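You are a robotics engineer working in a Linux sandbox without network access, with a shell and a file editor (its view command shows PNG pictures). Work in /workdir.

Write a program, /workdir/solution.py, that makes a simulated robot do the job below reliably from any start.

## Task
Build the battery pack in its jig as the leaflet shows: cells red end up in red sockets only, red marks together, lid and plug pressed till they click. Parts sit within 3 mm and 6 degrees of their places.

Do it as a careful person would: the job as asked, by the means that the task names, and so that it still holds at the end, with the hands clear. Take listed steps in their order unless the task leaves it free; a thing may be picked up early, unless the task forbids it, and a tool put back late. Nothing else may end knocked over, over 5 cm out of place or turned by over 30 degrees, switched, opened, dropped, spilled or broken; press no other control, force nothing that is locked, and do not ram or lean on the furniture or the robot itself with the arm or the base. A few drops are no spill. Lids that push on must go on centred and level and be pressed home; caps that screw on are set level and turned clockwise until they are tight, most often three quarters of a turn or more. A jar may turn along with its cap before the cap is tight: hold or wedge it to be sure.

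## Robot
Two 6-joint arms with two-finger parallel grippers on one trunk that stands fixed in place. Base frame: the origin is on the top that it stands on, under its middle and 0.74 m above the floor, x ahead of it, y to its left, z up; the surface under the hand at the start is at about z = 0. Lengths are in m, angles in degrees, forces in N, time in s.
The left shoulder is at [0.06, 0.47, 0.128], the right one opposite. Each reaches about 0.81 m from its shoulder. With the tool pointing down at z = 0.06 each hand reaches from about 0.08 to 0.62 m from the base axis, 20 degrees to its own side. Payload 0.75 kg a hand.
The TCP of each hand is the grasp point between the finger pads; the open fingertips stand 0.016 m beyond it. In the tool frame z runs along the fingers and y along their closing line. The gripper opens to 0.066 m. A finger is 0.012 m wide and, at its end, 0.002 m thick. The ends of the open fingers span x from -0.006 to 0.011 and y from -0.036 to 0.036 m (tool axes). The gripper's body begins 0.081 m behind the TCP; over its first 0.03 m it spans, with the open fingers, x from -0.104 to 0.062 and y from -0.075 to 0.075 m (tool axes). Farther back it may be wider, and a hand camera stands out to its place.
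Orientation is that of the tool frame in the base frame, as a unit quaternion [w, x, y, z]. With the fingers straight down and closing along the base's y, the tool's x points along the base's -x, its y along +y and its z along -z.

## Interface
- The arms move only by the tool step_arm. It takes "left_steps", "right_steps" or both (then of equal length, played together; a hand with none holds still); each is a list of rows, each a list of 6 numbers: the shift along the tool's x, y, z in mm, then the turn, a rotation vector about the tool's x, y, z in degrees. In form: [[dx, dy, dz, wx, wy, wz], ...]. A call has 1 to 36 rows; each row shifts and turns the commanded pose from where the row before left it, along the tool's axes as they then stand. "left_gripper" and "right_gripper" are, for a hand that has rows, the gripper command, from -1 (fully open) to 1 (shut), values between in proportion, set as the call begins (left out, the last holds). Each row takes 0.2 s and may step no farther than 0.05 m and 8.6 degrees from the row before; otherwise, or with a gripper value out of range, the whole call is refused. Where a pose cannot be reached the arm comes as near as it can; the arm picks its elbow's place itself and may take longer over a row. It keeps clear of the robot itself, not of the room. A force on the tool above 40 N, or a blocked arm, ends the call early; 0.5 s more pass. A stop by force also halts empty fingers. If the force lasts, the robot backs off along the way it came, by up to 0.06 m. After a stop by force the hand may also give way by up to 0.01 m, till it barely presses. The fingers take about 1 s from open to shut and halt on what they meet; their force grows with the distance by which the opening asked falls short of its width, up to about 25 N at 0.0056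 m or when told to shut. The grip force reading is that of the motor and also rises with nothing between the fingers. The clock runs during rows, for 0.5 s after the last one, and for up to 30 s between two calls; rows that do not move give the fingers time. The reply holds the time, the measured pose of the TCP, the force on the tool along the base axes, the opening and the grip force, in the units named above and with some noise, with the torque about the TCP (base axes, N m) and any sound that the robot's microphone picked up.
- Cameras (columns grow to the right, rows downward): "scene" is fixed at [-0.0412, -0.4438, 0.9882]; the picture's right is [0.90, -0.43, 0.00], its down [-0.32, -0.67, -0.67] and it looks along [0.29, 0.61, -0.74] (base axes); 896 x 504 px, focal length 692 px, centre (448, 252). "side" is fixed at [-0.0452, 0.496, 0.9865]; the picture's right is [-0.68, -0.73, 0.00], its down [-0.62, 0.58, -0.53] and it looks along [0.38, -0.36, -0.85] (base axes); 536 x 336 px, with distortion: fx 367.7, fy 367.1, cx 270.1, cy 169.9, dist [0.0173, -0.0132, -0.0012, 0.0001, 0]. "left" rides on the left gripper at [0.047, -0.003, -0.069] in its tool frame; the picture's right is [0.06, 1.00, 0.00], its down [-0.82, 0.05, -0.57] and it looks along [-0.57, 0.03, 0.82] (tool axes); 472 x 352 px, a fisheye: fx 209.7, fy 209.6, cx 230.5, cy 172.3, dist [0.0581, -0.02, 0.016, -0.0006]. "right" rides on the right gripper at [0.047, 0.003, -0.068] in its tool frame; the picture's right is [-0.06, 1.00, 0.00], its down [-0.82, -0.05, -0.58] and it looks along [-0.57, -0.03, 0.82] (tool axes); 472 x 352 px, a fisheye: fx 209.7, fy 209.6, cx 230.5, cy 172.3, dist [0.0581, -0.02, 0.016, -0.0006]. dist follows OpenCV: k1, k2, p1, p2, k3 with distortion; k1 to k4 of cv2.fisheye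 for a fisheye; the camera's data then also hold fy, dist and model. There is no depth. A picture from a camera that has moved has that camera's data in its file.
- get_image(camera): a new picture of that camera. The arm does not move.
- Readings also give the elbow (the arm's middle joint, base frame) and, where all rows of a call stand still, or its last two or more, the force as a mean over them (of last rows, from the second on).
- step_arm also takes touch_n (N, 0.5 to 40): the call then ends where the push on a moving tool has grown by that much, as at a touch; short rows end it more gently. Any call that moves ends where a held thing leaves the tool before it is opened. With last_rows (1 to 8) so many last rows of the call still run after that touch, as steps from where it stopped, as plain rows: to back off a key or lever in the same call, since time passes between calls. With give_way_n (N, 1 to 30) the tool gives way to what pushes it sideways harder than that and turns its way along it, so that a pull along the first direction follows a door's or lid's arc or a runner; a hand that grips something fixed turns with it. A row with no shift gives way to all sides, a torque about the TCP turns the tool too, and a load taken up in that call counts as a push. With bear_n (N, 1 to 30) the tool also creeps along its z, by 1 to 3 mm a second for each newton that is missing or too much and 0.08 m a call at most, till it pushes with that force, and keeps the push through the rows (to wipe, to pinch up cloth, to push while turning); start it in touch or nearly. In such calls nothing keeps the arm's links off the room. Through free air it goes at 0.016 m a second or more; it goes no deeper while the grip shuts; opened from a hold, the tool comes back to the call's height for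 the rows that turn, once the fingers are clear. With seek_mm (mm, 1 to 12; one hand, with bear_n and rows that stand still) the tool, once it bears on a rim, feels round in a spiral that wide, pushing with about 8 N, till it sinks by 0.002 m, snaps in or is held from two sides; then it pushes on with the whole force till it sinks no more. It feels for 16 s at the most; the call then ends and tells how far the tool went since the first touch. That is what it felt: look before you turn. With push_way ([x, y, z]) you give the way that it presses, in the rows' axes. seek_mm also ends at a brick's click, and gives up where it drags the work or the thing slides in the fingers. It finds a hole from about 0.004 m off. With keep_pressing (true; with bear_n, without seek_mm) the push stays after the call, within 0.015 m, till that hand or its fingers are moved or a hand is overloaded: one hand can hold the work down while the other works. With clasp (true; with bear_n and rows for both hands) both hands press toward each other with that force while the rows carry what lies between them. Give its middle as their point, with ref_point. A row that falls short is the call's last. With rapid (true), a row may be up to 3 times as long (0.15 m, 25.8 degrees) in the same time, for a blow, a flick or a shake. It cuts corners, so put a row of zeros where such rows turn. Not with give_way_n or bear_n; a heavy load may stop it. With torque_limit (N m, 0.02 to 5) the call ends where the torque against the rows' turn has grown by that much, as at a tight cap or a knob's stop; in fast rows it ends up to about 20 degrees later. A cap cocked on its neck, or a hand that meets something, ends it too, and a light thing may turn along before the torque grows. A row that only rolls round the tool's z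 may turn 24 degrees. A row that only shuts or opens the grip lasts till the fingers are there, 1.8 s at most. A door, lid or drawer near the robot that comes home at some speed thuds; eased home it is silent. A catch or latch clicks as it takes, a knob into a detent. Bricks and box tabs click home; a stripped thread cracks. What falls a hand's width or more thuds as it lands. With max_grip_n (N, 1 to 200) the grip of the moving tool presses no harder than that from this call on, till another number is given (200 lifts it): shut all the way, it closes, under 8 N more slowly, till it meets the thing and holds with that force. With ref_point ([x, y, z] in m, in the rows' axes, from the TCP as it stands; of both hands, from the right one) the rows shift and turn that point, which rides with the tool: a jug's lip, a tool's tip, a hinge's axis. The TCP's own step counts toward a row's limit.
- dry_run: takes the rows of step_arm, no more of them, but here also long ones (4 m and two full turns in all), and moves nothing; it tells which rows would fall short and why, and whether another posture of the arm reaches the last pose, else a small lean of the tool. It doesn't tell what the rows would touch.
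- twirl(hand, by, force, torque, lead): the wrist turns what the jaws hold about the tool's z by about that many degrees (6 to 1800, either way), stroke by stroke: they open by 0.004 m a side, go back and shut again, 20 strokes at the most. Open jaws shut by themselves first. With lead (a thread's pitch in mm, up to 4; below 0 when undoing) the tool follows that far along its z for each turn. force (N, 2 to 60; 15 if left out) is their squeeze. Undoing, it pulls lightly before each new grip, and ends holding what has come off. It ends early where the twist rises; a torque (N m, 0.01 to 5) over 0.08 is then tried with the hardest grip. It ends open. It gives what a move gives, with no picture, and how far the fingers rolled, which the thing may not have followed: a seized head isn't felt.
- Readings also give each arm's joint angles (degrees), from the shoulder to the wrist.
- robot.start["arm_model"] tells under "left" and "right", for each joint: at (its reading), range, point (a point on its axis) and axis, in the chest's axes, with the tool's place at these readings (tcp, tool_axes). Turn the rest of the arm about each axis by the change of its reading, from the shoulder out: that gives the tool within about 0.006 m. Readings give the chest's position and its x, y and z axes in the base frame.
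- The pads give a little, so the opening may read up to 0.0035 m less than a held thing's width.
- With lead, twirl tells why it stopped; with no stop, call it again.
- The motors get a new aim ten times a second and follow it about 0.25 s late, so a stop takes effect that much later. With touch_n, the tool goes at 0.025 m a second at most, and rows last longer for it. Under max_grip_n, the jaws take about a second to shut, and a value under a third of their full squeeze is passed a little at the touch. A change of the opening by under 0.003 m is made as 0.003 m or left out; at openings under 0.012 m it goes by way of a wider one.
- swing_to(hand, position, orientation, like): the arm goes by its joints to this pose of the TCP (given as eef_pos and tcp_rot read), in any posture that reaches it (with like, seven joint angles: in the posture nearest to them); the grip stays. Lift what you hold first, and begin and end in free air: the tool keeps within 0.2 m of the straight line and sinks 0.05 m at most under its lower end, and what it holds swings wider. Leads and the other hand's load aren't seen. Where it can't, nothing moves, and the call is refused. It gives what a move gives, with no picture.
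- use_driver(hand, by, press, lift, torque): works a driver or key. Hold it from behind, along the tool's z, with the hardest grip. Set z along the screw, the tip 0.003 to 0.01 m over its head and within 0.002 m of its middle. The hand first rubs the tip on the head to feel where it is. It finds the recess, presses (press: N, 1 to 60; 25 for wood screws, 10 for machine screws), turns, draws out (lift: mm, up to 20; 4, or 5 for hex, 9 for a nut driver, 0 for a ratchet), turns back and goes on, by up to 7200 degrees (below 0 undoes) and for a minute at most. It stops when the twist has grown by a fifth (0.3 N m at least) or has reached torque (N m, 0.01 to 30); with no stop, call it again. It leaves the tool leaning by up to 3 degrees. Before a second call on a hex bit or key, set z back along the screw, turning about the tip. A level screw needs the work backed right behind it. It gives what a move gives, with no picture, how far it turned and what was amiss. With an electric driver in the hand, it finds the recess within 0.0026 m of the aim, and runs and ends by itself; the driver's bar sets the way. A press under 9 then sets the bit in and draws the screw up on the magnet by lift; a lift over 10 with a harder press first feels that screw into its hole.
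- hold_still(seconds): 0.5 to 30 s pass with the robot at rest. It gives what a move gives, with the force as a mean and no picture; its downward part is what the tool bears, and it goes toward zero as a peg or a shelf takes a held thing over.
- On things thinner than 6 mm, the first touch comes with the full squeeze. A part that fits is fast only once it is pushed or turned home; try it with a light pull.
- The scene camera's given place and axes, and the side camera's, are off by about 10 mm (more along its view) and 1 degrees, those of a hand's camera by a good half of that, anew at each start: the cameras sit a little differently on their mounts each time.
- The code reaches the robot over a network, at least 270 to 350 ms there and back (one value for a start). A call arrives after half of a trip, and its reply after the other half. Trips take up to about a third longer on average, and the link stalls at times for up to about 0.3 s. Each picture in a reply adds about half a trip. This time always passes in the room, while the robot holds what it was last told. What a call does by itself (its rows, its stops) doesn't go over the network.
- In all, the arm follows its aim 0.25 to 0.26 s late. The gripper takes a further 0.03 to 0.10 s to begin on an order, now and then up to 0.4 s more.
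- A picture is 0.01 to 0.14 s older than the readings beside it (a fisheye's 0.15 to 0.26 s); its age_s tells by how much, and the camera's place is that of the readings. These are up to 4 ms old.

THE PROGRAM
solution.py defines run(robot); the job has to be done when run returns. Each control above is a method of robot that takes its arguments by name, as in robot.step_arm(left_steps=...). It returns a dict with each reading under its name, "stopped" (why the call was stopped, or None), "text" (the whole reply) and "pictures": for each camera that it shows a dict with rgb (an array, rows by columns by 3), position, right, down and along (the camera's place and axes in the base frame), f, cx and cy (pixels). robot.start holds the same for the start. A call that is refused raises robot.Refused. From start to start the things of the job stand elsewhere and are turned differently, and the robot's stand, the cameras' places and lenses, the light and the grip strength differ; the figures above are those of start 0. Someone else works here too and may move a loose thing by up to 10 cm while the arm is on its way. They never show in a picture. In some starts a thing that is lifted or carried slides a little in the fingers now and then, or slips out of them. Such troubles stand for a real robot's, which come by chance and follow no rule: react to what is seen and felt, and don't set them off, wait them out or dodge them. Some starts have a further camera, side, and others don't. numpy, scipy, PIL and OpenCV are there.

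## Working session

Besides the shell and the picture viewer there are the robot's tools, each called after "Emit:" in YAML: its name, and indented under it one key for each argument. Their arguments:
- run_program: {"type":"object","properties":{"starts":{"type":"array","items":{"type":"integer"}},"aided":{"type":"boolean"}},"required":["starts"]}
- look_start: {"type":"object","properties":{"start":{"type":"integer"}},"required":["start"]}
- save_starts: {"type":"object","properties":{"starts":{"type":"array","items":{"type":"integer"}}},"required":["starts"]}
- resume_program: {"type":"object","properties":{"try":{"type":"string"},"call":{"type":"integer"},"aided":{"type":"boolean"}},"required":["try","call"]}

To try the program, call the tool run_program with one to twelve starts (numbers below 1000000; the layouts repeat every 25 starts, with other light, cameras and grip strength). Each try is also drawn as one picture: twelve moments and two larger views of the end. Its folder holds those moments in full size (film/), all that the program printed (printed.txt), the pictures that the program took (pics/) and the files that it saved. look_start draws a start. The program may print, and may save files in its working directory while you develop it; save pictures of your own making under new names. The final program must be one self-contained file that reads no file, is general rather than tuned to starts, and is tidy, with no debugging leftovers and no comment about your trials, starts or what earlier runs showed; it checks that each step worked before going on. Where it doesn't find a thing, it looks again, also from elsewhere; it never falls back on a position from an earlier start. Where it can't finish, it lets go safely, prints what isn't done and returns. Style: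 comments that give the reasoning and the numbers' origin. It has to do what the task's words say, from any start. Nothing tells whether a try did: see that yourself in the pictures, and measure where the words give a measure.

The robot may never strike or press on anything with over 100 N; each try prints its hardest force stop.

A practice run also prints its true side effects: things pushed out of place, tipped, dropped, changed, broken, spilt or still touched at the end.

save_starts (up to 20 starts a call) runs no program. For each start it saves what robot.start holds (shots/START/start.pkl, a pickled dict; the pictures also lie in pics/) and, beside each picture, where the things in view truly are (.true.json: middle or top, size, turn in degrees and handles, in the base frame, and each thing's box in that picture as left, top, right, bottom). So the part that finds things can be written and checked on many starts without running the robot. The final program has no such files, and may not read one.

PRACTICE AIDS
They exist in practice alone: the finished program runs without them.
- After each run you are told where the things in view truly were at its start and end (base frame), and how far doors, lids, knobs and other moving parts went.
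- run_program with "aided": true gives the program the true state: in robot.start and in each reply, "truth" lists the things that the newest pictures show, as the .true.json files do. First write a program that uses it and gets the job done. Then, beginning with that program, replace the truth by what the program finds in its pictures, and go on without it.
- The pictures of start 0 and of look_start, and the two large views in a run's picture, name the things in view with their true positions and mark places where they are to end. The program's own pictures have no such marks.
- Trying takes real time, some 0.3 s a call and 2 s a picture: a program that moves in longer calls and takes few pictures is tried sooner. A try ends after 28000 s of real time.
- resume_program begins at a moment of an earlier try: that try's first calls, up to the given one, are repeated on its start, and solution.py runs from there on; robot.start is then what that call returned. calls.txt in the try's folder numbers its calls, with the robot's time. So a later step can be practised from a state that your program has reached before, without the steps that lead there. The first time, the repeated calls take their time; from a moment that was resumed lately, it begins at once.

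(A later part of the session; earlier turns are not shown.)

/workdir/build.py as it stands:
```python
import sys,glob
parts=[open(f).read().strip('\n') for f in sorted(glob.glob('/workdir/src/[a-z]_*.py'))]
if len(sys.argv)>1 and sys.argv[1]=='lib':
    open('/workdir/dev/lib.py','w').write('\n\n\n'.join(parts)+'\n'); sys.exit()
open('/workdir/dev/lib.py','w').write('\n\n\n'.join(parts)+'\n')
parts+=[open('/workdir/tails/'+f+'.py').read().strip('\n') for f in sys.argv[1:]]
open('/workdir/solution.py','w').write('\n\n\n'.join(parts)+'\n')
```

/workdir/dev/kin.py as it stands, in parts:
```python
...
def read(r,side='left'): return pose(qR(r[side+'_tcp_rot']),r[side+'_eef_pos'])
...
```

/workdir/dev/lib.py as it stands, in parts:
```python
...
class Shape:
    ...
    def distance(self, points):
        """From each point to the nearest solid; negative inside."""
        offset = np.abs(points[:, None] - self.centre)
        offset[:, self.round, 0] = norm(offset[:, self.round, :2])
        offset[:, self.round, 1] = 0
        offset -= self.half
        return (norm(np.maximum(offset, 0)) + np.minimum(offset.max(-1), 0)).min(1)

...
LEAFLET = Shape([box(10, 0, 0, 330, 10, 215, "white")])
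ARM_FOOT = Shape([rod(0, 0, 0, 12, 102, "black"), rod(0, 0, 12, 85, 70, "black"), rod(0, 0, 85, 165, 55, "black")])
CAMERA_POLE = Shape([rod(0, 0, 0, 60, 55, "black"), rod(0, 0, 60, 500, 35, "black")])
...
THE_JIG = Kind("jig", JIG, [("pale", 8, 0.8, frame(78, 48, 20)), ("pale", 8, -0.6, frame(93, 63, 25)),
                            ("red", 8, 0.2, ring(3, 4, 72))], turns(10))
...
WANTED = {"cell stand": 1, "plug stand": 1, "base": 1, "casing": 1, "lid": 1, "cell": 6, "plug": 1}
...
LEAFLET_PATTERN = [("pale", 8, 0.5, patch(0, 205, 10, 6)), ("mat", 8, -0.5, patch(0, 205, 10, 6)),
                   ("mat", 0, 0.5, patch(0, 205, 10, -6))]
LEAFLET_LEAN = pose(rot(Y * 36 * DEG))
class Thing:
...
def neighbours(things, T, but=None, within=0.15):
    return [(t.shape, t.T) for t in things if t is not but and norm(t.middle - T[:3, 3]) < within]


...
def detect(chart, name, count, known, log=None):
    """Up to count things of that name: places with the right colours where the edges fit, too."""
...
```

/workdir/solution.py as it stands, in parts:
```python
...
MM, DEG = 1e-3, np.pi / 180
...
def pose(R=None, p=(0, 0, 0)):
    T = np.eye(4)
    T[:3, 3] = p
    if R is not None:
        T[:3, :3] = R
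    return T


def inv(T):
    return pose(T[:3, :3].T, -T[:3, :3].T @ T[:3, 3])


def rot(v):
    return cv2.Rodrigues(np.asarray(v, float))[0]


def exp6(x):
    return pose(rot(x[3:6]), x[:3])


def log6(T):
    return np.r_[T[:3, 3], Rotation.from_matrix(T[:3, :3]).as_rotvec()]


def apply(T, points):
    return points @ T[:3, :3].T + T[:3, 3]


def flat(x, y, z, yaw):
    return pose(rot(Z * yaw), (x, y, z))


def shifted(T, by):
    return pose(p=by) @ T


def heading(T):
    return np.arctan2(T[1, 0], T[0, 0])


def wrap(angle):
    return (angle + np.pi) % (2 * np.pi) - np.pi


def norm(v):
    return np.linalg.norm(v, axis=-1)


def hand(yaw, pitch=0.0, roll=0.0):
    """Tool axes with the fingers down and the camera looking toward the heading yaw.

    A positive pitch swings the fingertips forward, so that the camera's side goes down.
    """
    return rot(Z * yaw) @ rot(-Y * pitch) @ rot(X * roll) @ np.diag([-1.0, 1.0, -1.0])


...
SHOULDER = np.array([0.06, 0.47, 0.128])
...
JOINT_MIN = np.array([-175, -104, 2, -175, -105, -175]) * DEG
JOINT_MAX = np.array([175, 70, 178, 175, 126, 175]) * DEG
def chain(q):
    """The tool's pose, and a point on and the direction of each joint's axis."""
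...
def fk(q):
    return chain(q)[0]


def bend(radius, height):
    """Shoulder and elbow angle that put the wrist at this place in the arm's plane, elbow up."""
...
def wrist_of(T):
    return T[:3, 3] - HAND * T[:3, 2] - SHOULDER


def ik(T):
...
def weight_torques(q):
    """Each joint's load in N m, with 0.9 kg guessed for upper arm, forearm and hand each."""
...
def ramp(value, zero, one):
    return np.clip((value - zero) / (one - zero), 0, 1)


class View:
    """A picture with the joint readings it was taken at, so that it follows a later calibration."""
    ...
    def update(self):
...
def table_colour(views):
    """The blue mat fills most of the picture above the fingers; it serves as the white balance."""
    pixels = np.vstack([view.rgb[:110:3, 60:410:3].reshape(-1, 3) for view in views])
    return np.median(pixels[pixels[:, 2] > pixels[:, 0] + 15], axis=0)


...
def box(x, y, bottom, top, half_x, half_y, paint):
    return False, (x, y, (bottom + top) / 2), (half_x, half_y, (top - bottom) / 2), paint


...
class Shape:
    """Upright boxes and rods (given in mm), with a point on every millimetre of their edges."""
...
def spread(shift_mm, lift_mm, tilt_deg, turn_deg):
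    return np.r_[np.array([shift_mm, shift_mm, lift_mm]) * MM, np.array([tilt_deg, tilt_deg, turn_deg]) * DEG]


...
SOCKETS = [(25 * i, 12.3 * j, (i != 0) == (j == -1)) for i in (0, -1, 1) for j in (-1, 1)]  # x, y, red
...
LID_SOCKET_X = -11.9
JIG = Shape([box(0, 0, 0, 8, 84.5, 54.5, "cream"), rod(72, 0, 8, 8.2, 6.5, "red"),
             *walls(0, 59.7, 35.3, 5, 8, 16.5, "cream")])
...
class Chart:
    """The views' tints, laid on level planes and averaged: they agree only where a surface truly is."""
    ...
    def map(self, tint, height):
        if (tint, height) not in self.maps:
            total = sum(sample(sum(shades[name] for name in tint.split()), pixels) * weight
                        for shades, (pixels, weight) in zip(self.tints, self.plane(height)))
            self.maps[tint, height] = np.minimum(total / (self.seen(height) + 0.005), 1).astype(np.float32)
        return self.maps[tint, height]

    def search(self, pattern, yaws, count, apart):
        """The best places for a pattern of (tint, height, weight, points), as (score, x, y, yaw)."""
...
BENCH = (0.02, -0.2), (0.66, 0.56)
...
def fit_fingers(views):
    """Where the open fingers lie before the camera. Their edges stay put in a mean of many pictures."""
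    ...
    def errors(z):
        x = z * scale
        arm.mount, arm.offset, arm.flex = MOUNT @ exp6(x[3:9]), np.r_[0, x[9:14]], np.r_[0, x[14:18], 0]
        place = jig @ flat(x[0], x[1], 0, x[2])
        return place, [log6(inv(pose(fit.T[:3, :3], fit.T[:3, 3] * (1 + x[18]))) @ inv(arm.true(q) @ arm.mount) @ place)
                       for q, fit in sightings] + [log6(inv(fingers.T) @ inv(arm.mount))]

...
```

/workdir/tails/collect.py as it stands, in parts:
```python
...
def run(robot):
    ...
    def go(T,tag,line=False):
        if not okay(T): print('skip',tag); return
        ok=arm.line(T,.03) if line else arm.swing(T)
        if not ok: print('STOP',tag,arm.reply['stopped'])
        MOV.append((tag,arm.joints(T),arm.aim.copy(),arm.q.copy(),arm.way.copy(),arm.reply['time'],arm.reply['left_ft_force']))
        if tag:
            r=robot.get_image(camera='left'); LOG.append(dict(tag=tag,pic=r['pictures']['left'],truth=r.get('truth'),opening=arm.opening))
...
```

View /tmp/s.png

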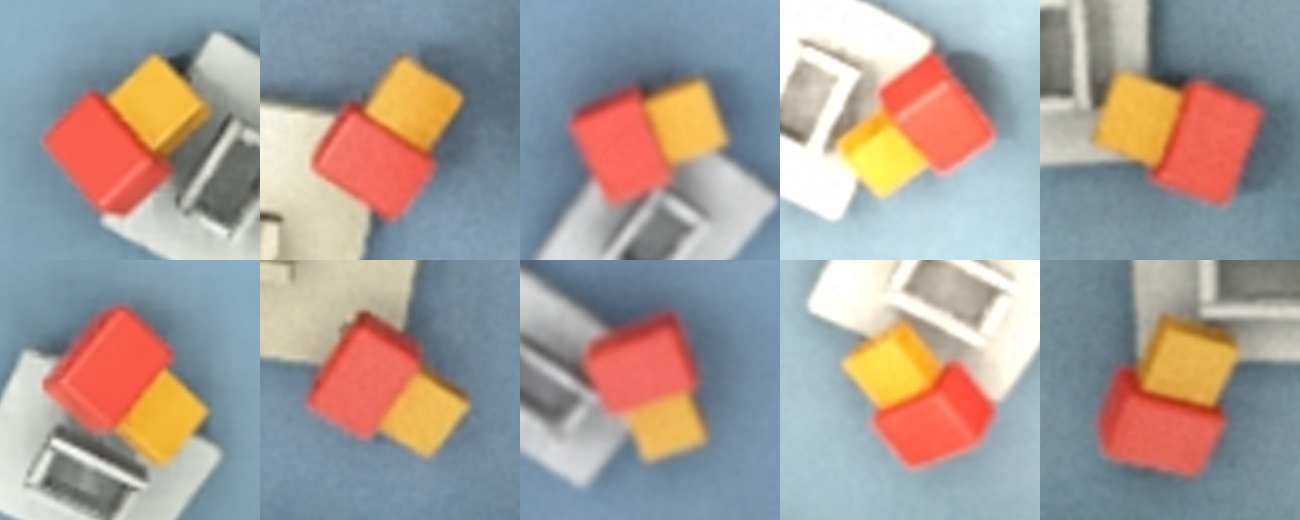

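```bash
cd /workdir && cat > src/b_arm.py <<'E'
# ---------------------------------------------------------------- moving the arm

def pose_in(reply, side):
    w, x, y, z = reply[side + "_tcp_rot"]
    return pose(Rotation.from_quat([x, y, z, w]).as_matrix(), reply[side + "_eef_pos"])


def rows_along(poses):
    steps = [log6(inv(a) @ b) for a, b in zip(poses, poses[1:])]
    return [[float(v) for v in np.r_[s[:3] / MM, s[3:] / DEG]] for s in steps]


def between(A, B, share):
    step = log6(inv(A) @ B)
    return A @ exp6(step * share)


def swept(a, b, share, pull=0.0):
    """Joints part way from a to b; the wrist's height and distance change evenly, less a pull inward."""
    q = a + (b - a) * share
    wa, wb = wrist_of(fk(a)), wrist_of(fk(b))
    radius = norm(wa[:2]) * (1 - share) + norm(wb[:2]) * share - pull * np.sin(np.pi * share)
    lean = q[1] + q[2] + q[4]
    q[1], q[2] = bend(radius, wa[2] * (1 - share) + wb[2] * share)
    q[4] = lean - q[1] - q[2]
    return q


# The hand camera's nominal place and axes in the tool frame, from the robot's description.
MOUNT = pose(Rotation.from_matrix([[0.0603, -0.817, -0.574], [0.998, 0.0493, 0.0348],
                                   [0.0, -0.575, 0.818]]).as_matrix(), (0.0472, -0.0029, -0.0685))
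FULL_OPENING = 66
STILL = [0.0] * 6
# How far a joint trails its aim, measured over many moves: by friction, which grows with the
# joint's load in N m, and by sag under that load.
FRICTION = np.array([0.12, 0.15, 0.15, 0.15, 0.16, 0.22]) * DEG
FRICTION_PER_LOAD = 0.07 * DEG
SAG_PER_LOAD = np.array([0, 0.12, 0.1, 0.1, 0.1, 0]) * DEG
# A joint that breaks loose lands about this far from where it was sent.
JUMP = np.array([0.04, 0.04, 0.04, 0.1, 0.1, 0.1]) * DEG


class Arm:
    """The left arm. Poses are true ones, once offset, flex and mount have been calibrated."""

    def __init__(self, robot):
        self.robot = robot
        self.offset, self.flex, self.mount = np.zeros(6), np.zeros(6), MOUNT
        self.way, self.bias = np.zeros(6), np.zeros(6)
        self.take(robot.start)
        self.aim = self.q.copy()

    def take(self, reply):
        self.reply = reply
        self.q = ik(pose_in(reply, "left"))
        self.opening = reply["left_opening"]

    def true(self, q):
        return fk(q + self.offset + self.flex * weight_torques(q))

    @property
    def tool(self):
        return self.true(self.q)

    def joints(self, T):
        q = ik(T) - self.offset
        return q - self.flex * weight_torques(q)

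    def lag(self, q, way):
        load = weight_torques(q)
        return (FRICTION + FRICTION_PER_LOAD * np.abs(load)) * way - SAG_PER_LOAD * load

    def call(self, rows, **options):
        """One step_arm; False if it was stopped. Then the aim is only known to be near the tool."""
        self.take(self.robot.step_arm(left_steps=rows, **options))
        if self.reply["stopped"] or "bear_n" in options:
            self.aim = self.q + self.lag(self.q, self.way) + self.bias
        return not self.reply["stopped"]

    def play(self, aims, **options):
        for k in range(0, len(aims), 36):
            rows = rows_along([fk(q) for q in [self.aim, *aims[k:k + 36]]])
            self.aim = aims[k:k + 36][-1].copy()
            if not self.call(rows, **options):
                return False
        return True

    def follow(self, curve, step, touching=False, **options):
        """Move the joints along curve(0..1), eased in and out, with friction fed forward.

        What is left of the lag after a move in free air is fed forward on the next one.
        """
        probe = [fk(curve(s)) for s in np.linspace(0, 1, 9)]
        moves = np.array([log6(inv(a) @ b) for a, b in zip(probe, probe[1:])])
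        need = 8 * max(norm(moves[:, :3]).max() / step, norm(moves[:, 3:]).max() / (6 * DEG))
        count = int(np.ceil(need + 0.3)) + (2 if need > 2 else 0)
        pace = np.minimum(1, np.minimum(np.arange(count) + 1, count - np.arange(count)) / 3)
        extreme, aims = self.q.copy(), []
        for share in np.cumsum(pace) / pace.sum():
            q = curve(share)
            turned = np.abs(q - extreme) > 0.04 * DEG
            self.way[turned] = np.sign(q - extreme)[turned]
            extreme[turned] = q[turned]
            aims.append(q + self.lag(q, self.way) + self.bias)
        done = self.play(aims + [aims[-1]], **options)
        if done and not touching:
            self.bias = self.aim - self.q - self.lag(self.q, self.way)
        return done

    def line(self, T, step=0.02, **options):
        here = self.tool
        return self.follow(lambda share: self.joints(between(here, T, share)), step, **options)

    def settle(self, T, point, close=0.6 * MM, tries=4):
        """Bring a point of the tool frame to where T has it, stirring as few joints as will do."""
        goal = self.joints(T)
        for _ in range(tries):
            tool, points, axes = chain(self.q)
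            effect = np.c_[np.cross(axes, apply(tool, point) - points) * [1, 1, 0.3], axes * [0.02, 0.02, 0.05]]
            error = goal - self.q
            if norm(error @ effect) < close:
                break
            options = []
            for use in map(np.array, list(itertools.product((False, True), repeat=6))[1:]):
                step = np.zeros(6)
                step[use] = np.linalg.lstsq(effect[use].T, error @ effect, rcond=None)[0]
                noise = norm(effect) * JUMP * use
                options.append((norm((error - step) @ effect) ** 2 + noise @ noise + 1e-4 * step @ step, step))
            step = min(options, key=lambda option: option[0])[1]
            way = np.where(step != 0, np.sign(step), self.way)
            aim = self.aim + step + 0.8 * (self.lag(self.q, way) - self.lag(self.q, self.way))
            self.way = way
            self.play([aim, aim])
        self.bias = self.aim - self.q - self.lag(self.q, self.way)

    def grip(self, opening):
        """Open to so many mm; 0 shuts with the full force."""
        self.call([STILL], left_gripper=1 - 2 * opening / FULL_OPENING)

    def snap(self):
        data = self.robot.get_image(camera="left")["pictures"]["left"]
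        axes = np.array([data["right"], data["down"], data["along"]]).T
        self.q = ik(pose(Rotation.from_matrix(axes).as_matrix(), data["position"]) @ inv(MOUNT))
        return data


def park_right_arm(robot):
    """The left arm does the whole job; the right one only has to be out of its way."""
    here = pose_in(robot.start, "right")
    if here[1, 3] > -0.3:
        away = pose(here[:3, :3], (0.32, -0.42, max(here[2, 3], 0.24)))
        robot.step_arm(right_steps=rows_along([between(here, away, s) for s in np.linspace(0, 1, 25)]))
E
cat > src/f_plan.py <<'E'
# ---------------------------------------------------------------- choosing a grasp

# A finger as a stack of boxes in mm, from its outline in the hand camera: z from and to, x from
# and to, y from and to (outward from the pad).
FINGER = [(13, 15.6, -1.8, 8.8, 0, 3), (9, 13, -3.5, 10, 0, 4.5), (2, 9, -6.5, 12, 0.5, 7.5),
          (-6, 2, -9, 13.5, 1.5, 11), (-15, -6, -12, 15, 2, 15), (-35, -15, -20, 22, 3, 28),
          (-81, -35, -30, 32, 5, 42)]
# The gripper's body as the robot's description gives it, the camera and the wrist.
HAND_BODY = [box(-21, 0, -140, -81, 83, 75, "black"), box(47, 0, -90, -62, 15, 22, "black"),
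             box(0, 0, -230, -140, 35, 35, "black")]
# The pads lean a little and meet a thing near their ends.
PINCH = np.array([3.5, 0, 12]) * MM
# Nothing loose is taller than the base with its posts (86 mm); the hand and its load travel above this.
TRAVEL = 0.105


@functools.cache
def hand_shape(opening):
    return Shape(HAND_BODY + [box((x0 + x1) / 2, side * (opening + y0 + y1) / 2, z0, z1,
                                  (x1 - x0) / 2, (y1 - y0) / 2, "black")
                              for side in (1, -1) for z0, z1, x0, x1, y0, y1 in FINGER])


def gap(a, A, b, B, enough=0.015):
    """The least distance between two shapes, measured from the edges of each to the other."""
    least = enough
    if norm(apply(A, a.middle) - apply(B, b.middle)) < a.radius + b.radius + enough:
        for shape, points in ((a, apply(inv(A) @ B, b.sparse)), (b, apply(inv(B) @ A, a.sparse))):
            points = points[(np.abs(points - shape.middle) < shape.reach + enough).all(1)]
            if len(points):
                least = min(least, shape.distance(points).min())
    return least


def lowest(shape, T):
    return (shape.sparse @ T[2, :3]).min() + T[2, 3]


def highest(shape, T):
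    return (shape.sparse @ T[2, :3]).max() + T[2, 3]


def reachable(T):
    """Not stretched straight (0.606 m), off the joints' stops, and with the wrist clearly bent."""
    q = ik(T)
    return norm(wrist_of(T)) < 0.594 and q[4] > 17 * DEG and \
        bool(np.all((q > JOINT_MIN + 9 * DEG) & (q < JOINT_MAX - 9 * DEG)))


class Grasp:
    """The tool's pose in a thing's frame, the thing's width there and the opening to come with (mm).

    A grasp that is not firm only serves to move the thing to a better spot.
    """

    def __init__(self, point, yaw, pitch, width, opening, cost, firm=True, frame=np.eye(4)):
        R = hand(yaw * DEG, pitch * DEG)
        self.T = frame @ pose(R, np.array(point) * MM - R @ PINCH)
        self.width, self.opening, self.cost, self.firm = width, opening, cost, firm


UPSIDE_DOWN = pose(rot(X * np.pi))
PITCHES = (0, -10, 10, -20, 20, -30, 30, 40, 50)


def cell_grasps(red_up):
    """By the top 10 mm, so that the fingers stay above the cells that are already in."""
    return [Grasp((0, 0, 28.5), yaw, pitch, 21, opening, abs(pitch) / 10 + cost,
                  frame=np.eye(4) if red_up else UPSIDE_DOWN)
            for yaw in range(0, 360, 15) for pitch in (0, -15, 15, -30, 30, -45, 45, -55, 55)
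            for opening, cost in ((40, 0), (30, 1))]


def plug_grasps():
    """Across the head and aslant: the hand leans one way to take it lying, the other to plug it in."""
    across = [Grasp((0, 0, 7.5), yaw, pitch, 21.6, opening, abs(abs(pitch) - 45) / 20 + cost)
              for yaw in (90, -90) for pitch in (*range(-90, -25, 5), *range(30, 91, 5))
              for opening, cost in ((40, 0), (30, 1))]
    lengthwise = [Grasp((0, 0, 1), yaw, pitch, 29.6, 40, 3 + abs(pitch) / 10, False, pose(rot(X * side * np.pi / 2)))
                  for yaw in (0, 180) for pitch in (0, -20, 20) for side in (1, -1)]
    return across + lengthwise


def box_grasps(name):
    """Across the width near the middle, so that it hangs level; by a post, wall or socket for need."""
    def raised(x, y, z, pitch):
        return x, y, z + 4 * abs(np.sin(pitch * DEG))  # a leaning fingertip's corner reaches lower

    height, width = {"base": (20, 51.7), "casing": (54, 59.2), "lid": (6, 58.8)}[name]
    across = [Grasp(raised(x, 0, height, pitch), yaw, pitch, width, FULL_OPENING, (abs(pitch) + abs(x)) / 10,
                    firm=abs(pitch) <= 20 and abs(x) <= 10)
              for x in (0, -10, 10, -25, 25) for yaw in (0, 180) for pitch in PITCHES]
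    handles = {"base": [((x, 0, 55), yaw, 8.6) for x in (-43.55, 43.55) for yaw in range(0, 360, 30)],
               "casing": [((x, 0, 60), yaw, 3.2) for x in (-52.5, 52.5) for yaw in (90, -90)] +
                         [((0, y, 60), yaw, 3.2) for y in (-28, 28) for yaw in (0, 180)],
               "lid": [((LID_SOCKET_X, 0, 18.5), yaw, 22.7 if yaw % 180 else 15.2) for yaw in (0, 90, 180, 270)]}
    return across + [Grasp(raised(*point, pitch), yaw, pitch, width, round(width) + 16, 4 + abs(pitch) / 10, False)
                     for point, yaw, width in handles[name] for pitch in PITCHES]


def strain(T, rise, opening, obstacles, grasped=None):
    """What speaks against coming straight down to this pose from rise above it; inf if it can't be.

    The finger boxes are a little generous, so a tight spot is dear rather than forbidden.
    """
    shape = hand_shape(opening)
    if lowest(shape, T) < 0.5 * MM or not (reachable(T) and reachable(shifted(T, Z * rise))):
        return np.inf
    if grasped and gap(shape, T, *grasped) < 1.5 * MM:
        return np.inf
    room = 0.015
    for up in np.array([0, 12, 25, 45, 70]) * MM:
        room = min([room] + [gap(shape, shifted(T, Z * up), *obstacle) for obstacle in obstacles])
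        if room < -0.5 * MM:
            return np.inf
    q = ik(T)
    return 0.016 / (room + MM) - 1 + abs(q[5]) / 2 + abs(q[3]) + 3 * ramp(norm(wrist_of(T)), 0.56, 0.594)


def cheapest(options, floor, cost):
    """The option of least cost, and that cost, trying as few as may be: floor never exceeds cost."""
    best, least = None, np.inf
    for option in sorted(options, key=floor):
        if floor(option) >= least:
            break
        value = cost(option)
        if value < least:
            best, least = option, value
    return best, least
E
cat > src/g_job.py <<'E'
# ---------------------------------------------------------------- the job

class Trouble(Exception):
    """A step didn't work out; it may be tried again after a new look."""


# Waist angle, distance from the shoulder's axis and pitch of nine views that cover the mat.
SCAN = [(-5, 0.2, -12), (-5, 0.33, -5), (-15, 0.44, 0), (-38, 0.5, 10), (-40, 0.37, 0), (-45, 0.22, -12),
        (-72, 0.24, -10), (-72, 0.38, 0), (-62, 0.5, 10)]
# Yaw, pitch and roll of views of the jig that tell the joints' offsets from the camera's.
JIG_VIEWS = [(-90, 0, 0), (-135, 10, 0), (-45, -10, 20), (0, 20, 0), (45, 0, -15), (90, 0, 0)]


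def looking_at(point, R, distance):
    """The tool pose that shows the point in the picture's upper half, clear of the fingers."""
    return pose(R, point - R @ apply(MOUNT, np.array([0, -0.4, 0.917]) * distance))


class Job:
    def __init__(self, robot):
        self.arm = Arm(robot)
        self.fixed = [Thing("foot", ARM_FOOT, pose(p=SHOULDER * [1, 1, 0])),
                      Thing("pole", CAMERA_POLE, pose(p=X * 0.035))]
        self.things, self.held, self.in_hand = [], None, None

    # ------------------------------------------------------------ looking

    def look(self):
        view = View(self.arm.snap(), self.arm)
        if self.held:
            self.held.T = self.arm.tool @ self.in_hand
        return view

    def views_from(self, poses):
        views = []
        for T in filter(reachable, poses):
            self.travel(T)
            views.append(self.look())
        return views

    def scan(self):
        return self.views_from([pose(hand(waist * DEG, pitch * DEG),
                                     SHOULDER * [1, 1, 0] + rot(Z * waist * DEG) @ (radius, 0, 0.2))
                                for waist, radius, pitch in SCAN])

    def calibrate(self):
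        """Find the jig, and by it the arm's and the camera's errors. Returns the views taken."""
        def sight(view, T, doubt, reaches):
            fit = track(JIG, T, [view], doubt, reaches=reaches)
            fit.T = inv(view.camera) @ fit.T
            return [(view.q, fit)] if fit.quality > 0.55 and fit.count > 150 else []

        def hunt(view):
            score, x, y, yaw = Chart([view], self.table, (0.12, 0.05), (0.55, 0.4)).search(
                THE_JIG.pattern, THE_JIG.yaws, 1, 0.05)[0]
            T = flat(x, y, 0, yaw)
            return sight(view, T, spread(15, 15, 4, 6), (12, 8, 5, 3, 2, 2)) if score > 0.55 else []

        def solve(sightings):
            if len(sightings) < 3:
                raise Trouble("the jig was not found")
            q, fit = max(sightings, key=lambda s: s[1].quality * s[1].count)
            T = self.arm.true(q) @ self.arm.mount @ fit.T
            jig = calibrate(self.arm, sightings, fingers, flat(*T[:2, 3], 0, heading(T)))[0]
            for view in views:
                view.update()
            return jig

        views = self.scan()
        self.table, fingers = table_colour(views), fit_fingers(views)
        self.arm.mount = inv(fingers.T)
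        for view in views:
            view.update()
        sightings = sum(map(hunt, views), [])
        if not sightings:
            raise Trouble("the jig was not found")
        q, fit = max(sightings, key=lambda s: s[1].quality * s[1].count)
        middle = (self.arm.true(q) @ self.arm.mount @ fit.T)[:3, 3] * [1, 1, 0]
        near = self.views_from([looking_at(middle, hand(*np.array(angles) * DEG), 0.235) for angles in JIG_VIEWS])
        views += near
        jig = solve(sightings + sum(map(hunt, near), []))
        jig = solve(sum((sight(view, jig, spread(3, 3, 1, 1), (5, 3, 2, 2)) for view in views), []))
        self.jig = Thing("jig", JIG, jig, placed=True)
        self.things = [self.jig]
        return views

    def survey(self, views):
        """Find all that is not yet in the jig anew."""
        chart = Chart(views, self.table, *BENCH)
        if len(self.fixed) == 2:
            score, x, y, yaw = chart.search(LEAFLET_PATTERN, np.arange(-12, 13) * DEG, 1, 0.05)[0]
            self.fixed.append(Thing("leaflet", LEAFLET, flat(x, y, 0, yaw) @ LEAFLET_LEAN))
        self.things = [thing for thing in self.things if thing.placed]
        for name, count in WANTED.items():
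            self.things += detect(chart, name, count - len(self.named(name)), self.things)

    def named(self, name, placed=None):
        return [t for t in self.things if t.name == name and placed in (None, t.placed)]

    def refit(self, thing, views, doubt, reaches=(8, 5, 3, 2, 2)):
        """Track a thing in the views; doubt is given in the table's axes. Says whether it is there."""
        axes = np.abs(thing.T[:3, :3].T) ** 2
        doubt = np.sqrt(np.r_[axes @ doubt[:3] ** 2, axes @ doubt[3:] ** 2])
        fit = track(thing.shape, thing.T, views, doubt, neighbours(self.things, thing.T, thing), reaches)
        if fit.quality > 0.42:
            thing.T = fit.T
            if thing is self.held:
                self.in_hand = inv(self.arm.tool) @ fit.T
        return fit.quality > 0.42

    # ------------------------------------------------------------ moving about

    def obstacles(self, but=None):
        return [(t.shape, t.T) for t in self.fixed + self.things if t is not but]

    def carried(self, T):
        """The hand at this pose, and what it holds."""
        return [(hand_shape(FULL_OPENING), T)] + ([(self.held.shape, T @ self.in_hand)] if self.held else [])

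    def lifted(self, T):
        floor = max([TRAVEL] + [highest(t.shape, t.T) + 0.012 for t in self.things if t.placed])
        return shifted(T, Z * max(0, floor - min(lowest(*part) for part in self.carried(T))))

    def expect(self, done):
        if not done:
            raise Trouble(f"the arm was stopped: {self.arm.reply['stopped']}")

    def rise(self):
        goal = self.lifted(self.arm.tool)
        if goal[2, 3] > self.arm.tool[2, 3] + 3 * MM:
            self.expect(self.arm.line(goal))

    def travel(self, T):
        """Straight up, then over everything to T (or above it), pulling in where the leaflet is near."""
        self.rise()
        a, b = self.arm.q, self.arm.joints(self.lifted(T))

        def path(share, pull):
            return self.lifted(self.arm.true(swept(a, b, share, pull)))

        def room(pull):
            return min(gap(*part, thing.shape, thing.T) for share in np.linspace(0.1, 0.9, 9)
                       for part in self.carried(path(share, pull)) for thing in self.fixed)

        pull = next((pull for pull in (0, 0.04, -0.04, 0.08, 0.12) if room(pull) > 0.012), 0)
        self.expect(self.arm.follow(lambda share: self.arm.joints(path(share, pull)), 0.04))

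    # ------------------------------------------------------------ taking and putting

    def pick(self, thing, grasp):
        arm = self.arm
        if arm.opening < 0.06:
            arm.grip(FULL_OPENING)
        self.travel(thing.T @ grasp.T)
        before = thing.T
        if not self.refit(thing, [self.look()], spread(4, 1.5, 1, 4)) or norm(thing.T[:3, 3] - before[:3, 3]) > 0.008:
            raise Trouble(f"the {thing.name} is not where it was")
        self.expect(arm.line(shifted(thing.T @ grasp.T, Z * 0.03)))
        if not self.refit(thing, [self.look()], spread(2, 1, 0.7, 2), (5, 3, 2, 2)):
            raise Trouble(f"the {thing.name} is not where it was")
        if grasp.opening < FULL_OPENING:
            arm.grip(grasp.opening)
        goal = thing.T @ grasp.T
        arm.settle(shifted(goal, Z * 0.03), PINCH, close=0.8 * MM)
        self.expect(arm.line(goal, 0.008, touching=True))
        if arm.tool[2, 3] > goal[2, 3] + 4 * MM:
            raise Trouble(f"a finger met something beside the {thing.name}")
        arm.grip(0)
        if not -5 < arm.opening / MM - grasp.width < 2:
            raise Trouble(f"the fingers did not close on the {thing.name}")
        self.held, self.in_hand = thing, inv(arm.tool) @ thing.T
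        self.expect(arm.line(shifted(arm.tool, Z * 0.03), 0.008))
        self.check_grip(spread(2, 2, 4, 4))

    def check_grip(self, doubt):
        if not self.refit(self.held, [self.look()], doubt):
            raise Trouble(f"the {self.held.name} is not seen in the fingers")

    def release(self, opening):
        self.held.T = self.arm.tool @ self.in_hand
        self.held = None
        self.arm.grip(opening)
E
cat > tails/dbg.py <<'E'
import pickle,time
np.set_printoptions(precision=1,suppress=True,linewidth=200)
U6=np.r_[[1e3]*3,[57.3]*3]
LOGF=open('log.txt','w'); PICS=[]
def say(*a): print(*a,file=LOGF); LOGF.flush()
_track=track
def track(shape,T,views,doubt,others=(),reaches=(8,5,3,2,2)):
    f=_track(shape,T,views,doubt,others,reaches); track.last=f; return f
_refit=Job.refit
def refit(self,thing,views,doubt,*a,**k):
    T=thing.T.copy(); ok=_refit(self,thing,views,doubt,*a,**k); f=track.last
    say(f'  fit {thing.name}{"(held)" if thing is self.held else ""} pic{len(PICS)-1} q{f.quality:.2f} n{f.count}',np.r_[f.T[:3,3]-T[:3,3],log6(f.T@inv(T))[3:]]*U6,'at',f.T[:3,3]*1e3); PICS[-1]['fits'].append((thing.name,f.T,[(t.name,t.T) for t in self.things if t is not thing])); return ok
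Job.refit=refit
_snap=Arm.snap
def snap(self):
    d=_snap(self); PICS.append(dict(pic=d,q=self.q.copy(),opening=self.opening,fits=[])); return d
Arm.snap=snap
_call=Arm.call
def call(self,rows,**o):
    ok=_call(self,rows,**o); r=self.reply
    odd=[l for l in r['text'].split('\n') if not l.startswith(('time','left_','right_','chest'))]
    if not ok or o or any(odd): say(f'  call t{r["time"]}',len(rows),o,r['stopped'],odd,'open',r['left_opening'],'F',r['left_ft_force'])
    return ok
Arm.call=call
def dump(job):
    a=job.arm; pickle.dump(dict(pics=PICS,cal=(a.mount,a.offset,a.flex),table=job.table,things=[(t.name,t.T,t.placed) for t in job.things+job.fixed]),open('log.pkl','wb'))
E
cat > tails/ins1.py <<'E'
def err(job,target):
    T=job.arm.tool@job.in_hand; return np.r_[target[:3,:3].T@(T[:3,3]-target[:3,3]),log6(inv(target)@T)[3:]]*U6
def put(job,ref,rel,rim,stop,opening):
    arm=job.arm
    goal=lambda up: shifted(ref.T@rel,Z*up*MM)@inv(job.in_hand)
    job.travel(goal(rim+25)); v=job.look(); job.refit(ref,[v],spread(1,.7,.3,.7),(5,3,2,2)); job.refit(job.held,[v],spread(1,1,2,2),(5,3,2,2))
    arm.line(goal(rim+4)); v=job.look(); job.refit(ref,[v],spread(1,.7,.3,.7),(3,2,2)); job.refit(job.held,[v],spread(1,1,1,1),(3,2,2))
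    tip=apply(job.in_hand,job.held.shape.middle); tip=apply(inv(arm.tool),np.r_[job.held.middle[:2],lowest(job.held.shape,job.held.T)])
    arm.settle(goal(rim+4),tip); say('above',err(job,ref.T@rel),arm.reply['left_ft_force'])
    for up in (rim,rim-3,rim-6):
        arm.line(goal(up),.003,touching=True); say('down',up,err(job,ref.T@rel),arm.reply['left_ft_force'])
    if abs(err(job,ref.T@rel)[2])>rim-3:
        arm.call([STILL]*3,bear_n=10,seek_mm=4); say('seek',err(job,ref.T@rel),arm.reply['left_ft_force'])
    for k in range(2):
        arm.line(shifted(arm.tool,Z*(stop-abs(err(job,ref.T@rel)[2]))*MM),.004,touching=True); say('seat',stop,err(job,ref.T@rel),arm.reply['left_ft_force'])
    th=job.held; job.release(opening); arm.line(shifted(arm.tool,Z*.03),.01); th.T=ref.T@rel; th.placed=True; job.rise(); job.refit(th,[job.look()],spread(2,4,1,2)); say('placed',th.name,log6(inv(ref.T@rel)@th.T)*U6)
    return th
def best(job,th,G,targets):
    obs=job.obstacles(th)
    def cost(o):
        g,T=o; c=g.cost+strain(th.T@g.T,TRAVEL,g.opening,obs,(th.shape,th.T))
        return c+strain(T@g.T,.04,g.opening,[]) if c<np.inf else c
    (g,T),c=cheapest([(g,T) for g in G if g.firm for T in targets],lambda o:o[0].cost,cost); say('PLAN',th.name,round(c,1),ik(th.T@g.T)/DEG,ik(T@g.T)/DEG); return g,T
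def run(robot):
    job=Job(robot); park_right_arm(robot)
    try:
        job.survey(job.calibrate()); say([(t.name,(t.middle*1e3).round()) for t in job.things+job.fixed])
        base=job.named('base')[0]; rel=pose(p=Z*.008)
        g,T=best(job,base,box_grasps('base'),[job.jig.T@rel]); job.pick(base,g); put(job,job.jig,rel,8.5,-3,66)
        for x,y,red in SOCKETS:
            c=[c for c in job.named('cell',False) if (c.T[2,2]>0)==red][0]
            rels=[flat(x*MM,y*MM,.043,a*DEG)@(np.eye(4) if red else UPSIDE_DOWN) for a in range(0,360,15)]
            G=[g for g in cell_grasps(red) if g.cost<2]
            g,_=cheapest(G,lambda g:g.cost,lambda g:g.cost+strain(c.T@g.T,TRAVEL,g.opening,job.obstacles(c)))
            rel=min(rels,key=lambda r:abs(wrap(heading(r@g.T)-np.pi)))
            say('CELL',x,y,red); job.pick(c,g); put(job,base,rel,23,13,32)
        cas=job.named('casing')[0]; rels=[flat(0,0,.0076,a) for a in (0,np.pi)]
        g,T=best(job,cas,box_grasps('casing'),[base.T@r for r in rels]); job.pick(cas,g); put(job,base,inv(base.T)@T,23,-3,66)
        lid=job.named('lid')[0]; rel=pose(p=Z*.078)
        g,T=best(job,lid,box_grasps('lid'),[base.T@rel]); job.pick(lid,g); put(job,base,rel,8,-3,66)
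        arm=job.arm; arm.grip(26); P=lid.T@Grasp((0,0,16.5),0,0,0,0,0).T
        job.travel(shifted(P,Z*.01)); arm.line(shifted(P,Z*.006))
        for d in (0,4,8,12,16,20):
            arm.line(shifted(P,-Z*d*MM),.004,touching=True); say('press',d,log6(inv(P)@arm.tool)*U6,arm.reply['left_ft_force'])
        arm.line(shifted(P,Z*.03)); arm.grip(66); job.refit(lid,[job.look()],spread(2,4,1,2))
        pl=job.named('plug')[0]; rels=[flat(LID_SOCKET_X*MM,0,.0206,a) for a in (0,np.pi)]
        g,T=best(job,pl,plug_grasps(),[lid.T@r for r in rels]); job.pick(pl,g); put(job,lid,inv(lid.T)@T,14,2,34)
        arm.grip(0); P=pl.T@Grasp((0,0,18.3),0 if abs(wrap(heading(pl.T)-heading(lid.T)))<1 else 180,0,0,0,0).T
        job.travel(shifted(P,Z*.01)); arm.line(shifted(P,Z*.006)); arm.settle(shifted(P,Z*.006),PINCH)
        for d in (0,4,8,12,16,20):
            arm.line(shifted(P,-Z*d*MM),.004,touching=True); say('press',d,log6(inv(P)@arm.tool)*U6,arm.reply['left_ft_force'])
        arm.line(shifted(P,Z*.05)); arm.grip(66); job.refit(pl,[job.look()],spread(2,4,1,2))
    except Exception as e:
        import traceback; say(traceback.format_exc())
    dump(job)
E
python build.py dbg ins1 && python -c "
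import ast;ast.parse(open('solution.py').read())"
```

```text
(no output)
```

Emit:
run_program:
  starts: [7]
  aided: true

```text
start 7: the program ran to its end; ended at 469 s after 289 calls; force stops 0; side effects: none; picture: runs/012_start7/film.png
truly, at the start (base frame, m): pack base middle [0.312, 0.074, 0.043], turned -178.0 degrees; pack cell middle [0.251, 0.182, 0.035], turned 1.0 degrees; pack cell middle [0.282, 0.423, 0.04], turned -88.0 degrees; pack cell middle [0.339, 0.493, 0.035], turned -108.0 degrees; pack cell middle [0.336, 0.377, 0.04], turned -88.0 degrees; pack cell middle [0.494, 0.234, 0.035], turned -8.0 degrees; pack cell middle [0.386, 0.427, 0.04], turned -88.0 degrees; pack casing middle [0.481, 0.124, 0.035], turned -118.0 degrees; contact lid middle [0.323, -0.039, 0.01], turned -112.0 degrees; safety plug middle [0.415, 0.299, 0.015], turned -23.0 degrees; motor arm middle [0.387, -0.273, 0.018], turned -89.0 degrees; motor arm middle [0.458, -0.273, 0.018], turned -86.0 degrees; motor arm middle [0.315, -0.273, 0.018], turned -93.0 degrees; leaflet middle [0.679, -0.505, 0.133], turned -90.0 degrees; motor arm middle [0.252, -0.273, 0.018], turned -88.0 degrees; cell stand middle [0.335, 0.401, 0.011], turned -88.0 degrees
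truly, at the end (base frame, m): pack base middle [0.361, 0.214, 0.051], turned -90.0 degrees; pack cell middle [0.349, 0.189, 0.051], turned -22.0 degrees; pack cell middle [0.373, 0.189, 0.051], turned -169.0 degrees; pack cell middle [0.348, 0.239, 0.051], turned 164.0 degrees; pack cell middle [0.077, 0.334, 0.01], turned -34.0 degrees; pack cell middle [0.445, 0.169, 0.011], turned 151.0 degrees; pack cell middle [0.373, 0.239, 0.051], turned -168.0 degrees; pack casing middle [0.361, 0.214, 0.051], turned 90.0 degrees; contact lid middle [0.361, 0.214, 0.097], turned -90.0 degrees; safety plug middle [0.415, 0.299, 0.015], turned -23.0 degrees; cell stand middle [0.335, 0.401, 0.011], turned -88.0 degrees; plug stand middle [0.485, 0.375, 0.007], turned -90.0 degrees; motor arm middle [0.387, -0.273, 0.018], turned -89.0 degrees; motor arm middle [0.458, -0.273, 0.018], turned -86.0 degrees; motor arm middle [0.315, -0.273, 0.018], turned -93.0 degrees; leaflet middle [0.652, 0.185, 0.133], turned -90.0 degrees
```

```bash
cd /workdir && cut -c1-210 runs/012_start7/log.txt | head -75
```

```text
  call t2.3 8 {} None ["left joints allow a turn about the tool's z of: [170.0, -170.0]"] open 0.066 F [3.4, 1.0, -0.5]
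  call t5.0 7 {} None ["left joints allow a turn about the tool's z of: [170.0, -170.0]"] open 0.066 F [-4.7, 0.9, -0.7]
  call t7.7 7 {} None ["left joints allow a turn about the tool's z of: [170.0, -170.0]"] open 0.066 F [-7.2, 1.4, -2.3]
  call t10.7 9 {} None ["left joints allow a turn about the tool's z of: [170.0, -170.0]"] open 0.066 F [-3.8, 2.1, -0.2]
  call t13.6 7 {} None ["left joints allow a turn about the tool's z of: [170.0, -170.0]"] open 0.066 F [5.6, -4.0, 1.3]
  call t16.5 8 {} None ["left joints allow a turn about the tool's z of: [170.0, -170.0]"] open 0.066 F [3.9, -3.5, 0.9]
  call t19.4 8 {} None ["left joints allow a turn about the tool's z of: [170.0, -170.0]"] open 0.066 F [-1.3, 4.1, -1.2]
  call t22.1 7 {} None ["left joints allow a turn about the tool's z of: [170.0, -170.0]"] open 0.066 F [-2.8, 6.5, -1.7]
  call t24.8 7 {} None ["left joints allow a turn about the tool's z of: [170.0, -170.0]"] open 0.066 F [-3.6, 6.8, -2.3]
  call t28.4 9 {} None ["left joints allow a turn about the tool's z of: [120.0, -220.0]"] open 0.066 F [4.9, -4.4, -0.2]
  call t32.1 12 {} None ["left joints allow a turn about the tool's z of: [60.0, -280.0]"] open 0.066 F [-3.1, 1.5, -1.7]
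  call t37.4 20 {} None ["left joints allow a turn about the tool's z of: [180.0, -160.0]"] open 0.066 F [-4.4, 5.9, -1.0]
  call t41.3 13 {} None ["left joints allow a turn about the tool's z of: [230.0, -110.0]"] open 0.066 F [3.2, -4.7, 0.3]
  call t45.0 12 {} None ["left joints allow a turn about the tool's z of: [250.0, -90.0]"] open 0.066 F [1.7, -1.9, -1.4]
  call t48.6 12 {} None ["left joints allow a turn about the tool's z of: [300.0, -40.0]"] open 0.066 F [-5.3, 3.6, -2.6]
[('jig', array([351., 209.,   8.])), ('cell stand', array([329., 395.,  12.])), ('plug stand', array([479., 367.,   8.])), ('base', array([301.,  69.,  44.])), ('casing', array([471., 116.,  35.])), ('lid', arr
PLAN base 1.5 [-59.4  28.7  87.1  -0.1  64.2 119.5] [-42.3  15.9 106.5   0.   57.7  48.7]
  call t63.0 36 {} None ["left joints allow a turn about the tool's z of: [110.0, -230.0]"] open 0.066 F [-2.6, 3.2, 0.3]
  call t66.5 13 {} None ["left joints allow a turn about the tool's z of: [50.0, -290.0]"] open 0.066 F [-2.2, 4.3, -0.2]
  fit base pic15 q0.78 n535 [ 0.2 -0.5  1.   0.2 -0.1  0. ] at [301.   68.1   0.8]
  call t69.3 7 {} None ["left joints allow a turn about the tool's z of: [50.0, -290.0]"] open 0.066 F [0.2, -0.6, 2.9]
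  fit base pic16 q0.66 n764 [-0.  -0.3 -0.  -0.1 -0.5  0.1] at [301.   67.8   0.8]
  call t71.0 2 {} None ["left joints allow a turn about the tool's z of: [50.0, -290.0]"] open 0.066 F [-2.9, 6.1, 0.9]
  call t72.2 2 {} None ["left joints allow a turn about the tool's z of: [50.0, -290.0]"] open 0.066 F [-3.7, 6.3, -0.2]
  call t73.5 2 {} None ["left joints allow a turn about the tool's z of: [50.0, -290.0]"] open 0.066 F [4.9, -7.4, -2.2]
  call t74.7 2 {} None ["left joints allow a turn about the tool's z of: [50.0, -290.0]"] open 0.066 F [1.4, -1.2, -2.5]
  call t77.1 8 {} None ["left joints allow a turn about the tool's z of: [50.0, -290.0]"] open 0.066 F [0.7, -1.4, 2.2]
  call t78.8 1 {'left_gripper': 1.0} None ["left joints allow a turn about the tool's z of: [50.0, -290.0]"] open 0.0512 F [1.4, -1.5, 6.0]
  call t81.2 8 {} None ["left joints allow a turn about the tool's z of: [50.0, -290.0]"] open 0.0512 F [2.2, -3.3, -4.0]
  fit base(held) pic17 q0.55 n757 [-0.2  1.1  0.2 -0.  -0.1 -0.1] at [301.2  69.6  30.9]
  call t84.0 7 {} None ["left joints allow a turn about the tool's z of: [50.0, -290.0]"] open 0.0512 F [2.0, -1.2, -4.3]
  call t88.4 18 {} None ["left joints allow a turn about the tool's z of: [120.0, -220.0]"] open 0.0512 F [5.1, -6.1, -0.3]
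  fit jig pic18 q0.90 n21 [-0.1 -0.1  0.1  0.  -0.  -0. ] at [351.  209.    0.1]
  fit base(held) pic18 q0.53 n757 [ 0.   0.   0.1  0.1 -0.1  0.1] at [351.4 209.5 103. ]
  call t91.4 8 {} None ["left joints allow a turn about the tool's z of: [120.0, -220.0]"] open 0.0512 F [0.1, -0.2, 1.7]
  fit jig pic19 q0.92 n92 [ 0.3 -0.1 -0.  -0.   0.   0. ] at [351.3 208.9   0. ]
  fit base(held) pic19 q0.52 n759 [-0.   0.3  0.3  0.2  0.3 -0.2] at [351.8 209.2  21.3]
  call t93.2 2 {} None ["left joints allow a turn about the tool's z of: [120.0, -220.0]"] open 0.0512 F [-1.1, -0.5, 1.7]
above [ 0.  -0.  12.8  0.   0.5  0.2] [-1.1, -0.5, 1.7]
  call t94.6 3 {} None ["left joints allow a turn about the tool's z of: [120.0, -220.0]"] open 0.0512 F [-0.8, 0.4, 2.8]
down 8.5 [ 0.2 -0.1  8.8 -0.2 -0.3 -0.1] [-0.8, 0.4, 2.8]
  call t96.0 3 {} None ["left joints allow a turn about the tool's z of: [120.0, -220.0]"] open 0.0512 F [-0.2, -0.6, 1.9]
down 5.5 [-0.2 -0.6  6.2 -0.3 -0.  -0.1] [-0.2, -0.6, 1.9]
  call t97.5 3 {} None ["left joints allow a turn about the tool's z of: [120.0, -220.0]"] open 0.0512 F [1.6, -0.4, 1.7]
down 2.5 [ 0.2 -0.3  3.1 -0.2 -0.1 -0.1] [1.6, -0.4, 1.7]
  call t98.9 3 {} None ["left joints allow a turn about the tool's z of: [120.0, -220.0]"] open 0.0512 F [-0.4, 0.1, 9.8]
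seat -3 [ 0.7  0.3  0.8  0.  -0.2  0.1] [-0.4, 0.1, 9.8]
  call t100.4 3 {} None ["left joints allow a turn about the tool's z of: [120.0, -220.0]"] open 0.0512 F [-0.2, 0.9, 9.8]
seat -3 [ 0.7  0.3  0.8  0.  -0.2  0.1] [-0.2, 0.9, 9.8]
  call t101.6 1 {'left_gripper': -1.0} None ["left joints allow a turn about the tool's z of: [120.0, -220.0]"] open 0.066 F [1.2, -1.1, 3.1]
  call t103.8 7 {} None ["left joints allow a turn about the tool's z of: [120.0, -220.0]"] open 0.066 F [1.2, -1.0, -3.9]
  call t105.8 6 {} None ["left joints allow a turn about the tool's z of: [120.0, -220.0]"] open 0.066 F [0.1, 0.0, -4.1]
  fit base pic20 q0.77 n562 [-0.8  1.5  1.9  1.2  0.7  0.5] at [350.5 210.4   9.9]
placed base [-1.5 -0.8  1.9 -0.7  1.2  0.5]
CELL 0 -12.3 False
  call t110.4 16 {} None ["left joints allow a turn about the tool's z of: [180.0, -170.0]"] open 0.066 F [5.2, -2.7, 1.2]
  fit cell pic21 q0.79 n92 [ 0.1 -0.1  0.  -0.4 -0.  -0. ] at [329.9 371.4  41.1]
  call t112.2 2 {} None ["left joints allow a turn about the tool's z of: [180.0, -170.0]"] open 0.066 F [0.0, 0.1, 3.0]
  fit cell pic22 q0.78 n94 [-0.4 -0.5  0.1 -0.1  0.  -0. ] at [329.5 371.   41.1]
  call t114.1 1 {'left_gripper': -0.21212121212121215} None ["left joints allow a turn about the tool's z of: [180.0, -170.0]"] open 0.04 F [1.1, 0.0, 2.6]
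  call t116.6 8 {} None ["left joints allow a turn about the tool's z of: [180.0, -170.0]"] open 0.04 F [0.6, -1.3, 2.4]
  call t118.1 1 {'left_gripper': 1.0} None ["left joints allow a turn about the tool's z of: [180.0, -170.0]"] open 0.0197 F [1.1, -0.6, 4.6]
  call t120.5 8 {} None ["left joints allow a turn about the tool's z of: [180.0, -170.0]"] open 0.0197 F [1.6, -0.6, -4.8]
  fit cell(held) pic23 q0.64 n123 [ 0.1 -0.4 -1.3 -0.3  0.4 -0. ] at [330.5 371.   70.5]
  call t123.2 7 {} None ["left joints allow a turn about the tool's z of: [180.0, -170.0]"] open 0.0199 F [0.5, 0.1, -3.7]
  call t127.2 16 {} None ["left joints allow a turn about the tool's z of: [120.0, -220.0]"] open 0.0199 F [-3.6, 4.2, -2.7]
  fit base pic24 q0.77 n281 [-0.2 -0.2  0.2  0.1  0.2 -0.1] at [350.3 210.2  10.1]
  fit cell(held) pic24 q0.54 n125 [ 0.2  0.5  0.2 -0.2 -0.3 -0. ] at [337.5 210.8 145.1]
  call t130.0 7 {} None ["left joints allow a turn about the tool's z of: [120.0, -220.0]"] open 0.0199 F [0.3, -0.2, 2.4]
  fit base pic25 q0.71 n385 [-0.1  0.   0.4  0.   0.1  0.2] at [350.2 210.2  10.5]
  fit cell(held) pic25 q0.62 n121 [-0.1 -0.  -0.1 -0.1  0.2  0. ] at [337.4 212.1  79.8]
  call t131.7 2 {} None ["left joints allow a turn about the tool's z of: [120.0, -220.0]"] open 0.0199 F [-2.1, 2.1, 0.0]
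  call t132.9 2 {} None ["left joints allow a turn about the tool's z of: [120.0, -220.0]"] open 0.0199 F [5.7, -5.1, -0.8]
  call t134.1 2 {} None ["left joints allow a turn about the tool's z of: [120.0, -220.0]"] open 0.0199 F [5.2, -4.3, -0.3]
  call t135.3 2 {} None ["left joints allow a turn about the tool's z of: [120.0, -220.0]"] open 0.0199 F [-0.2, -0.8, -5.2]
```

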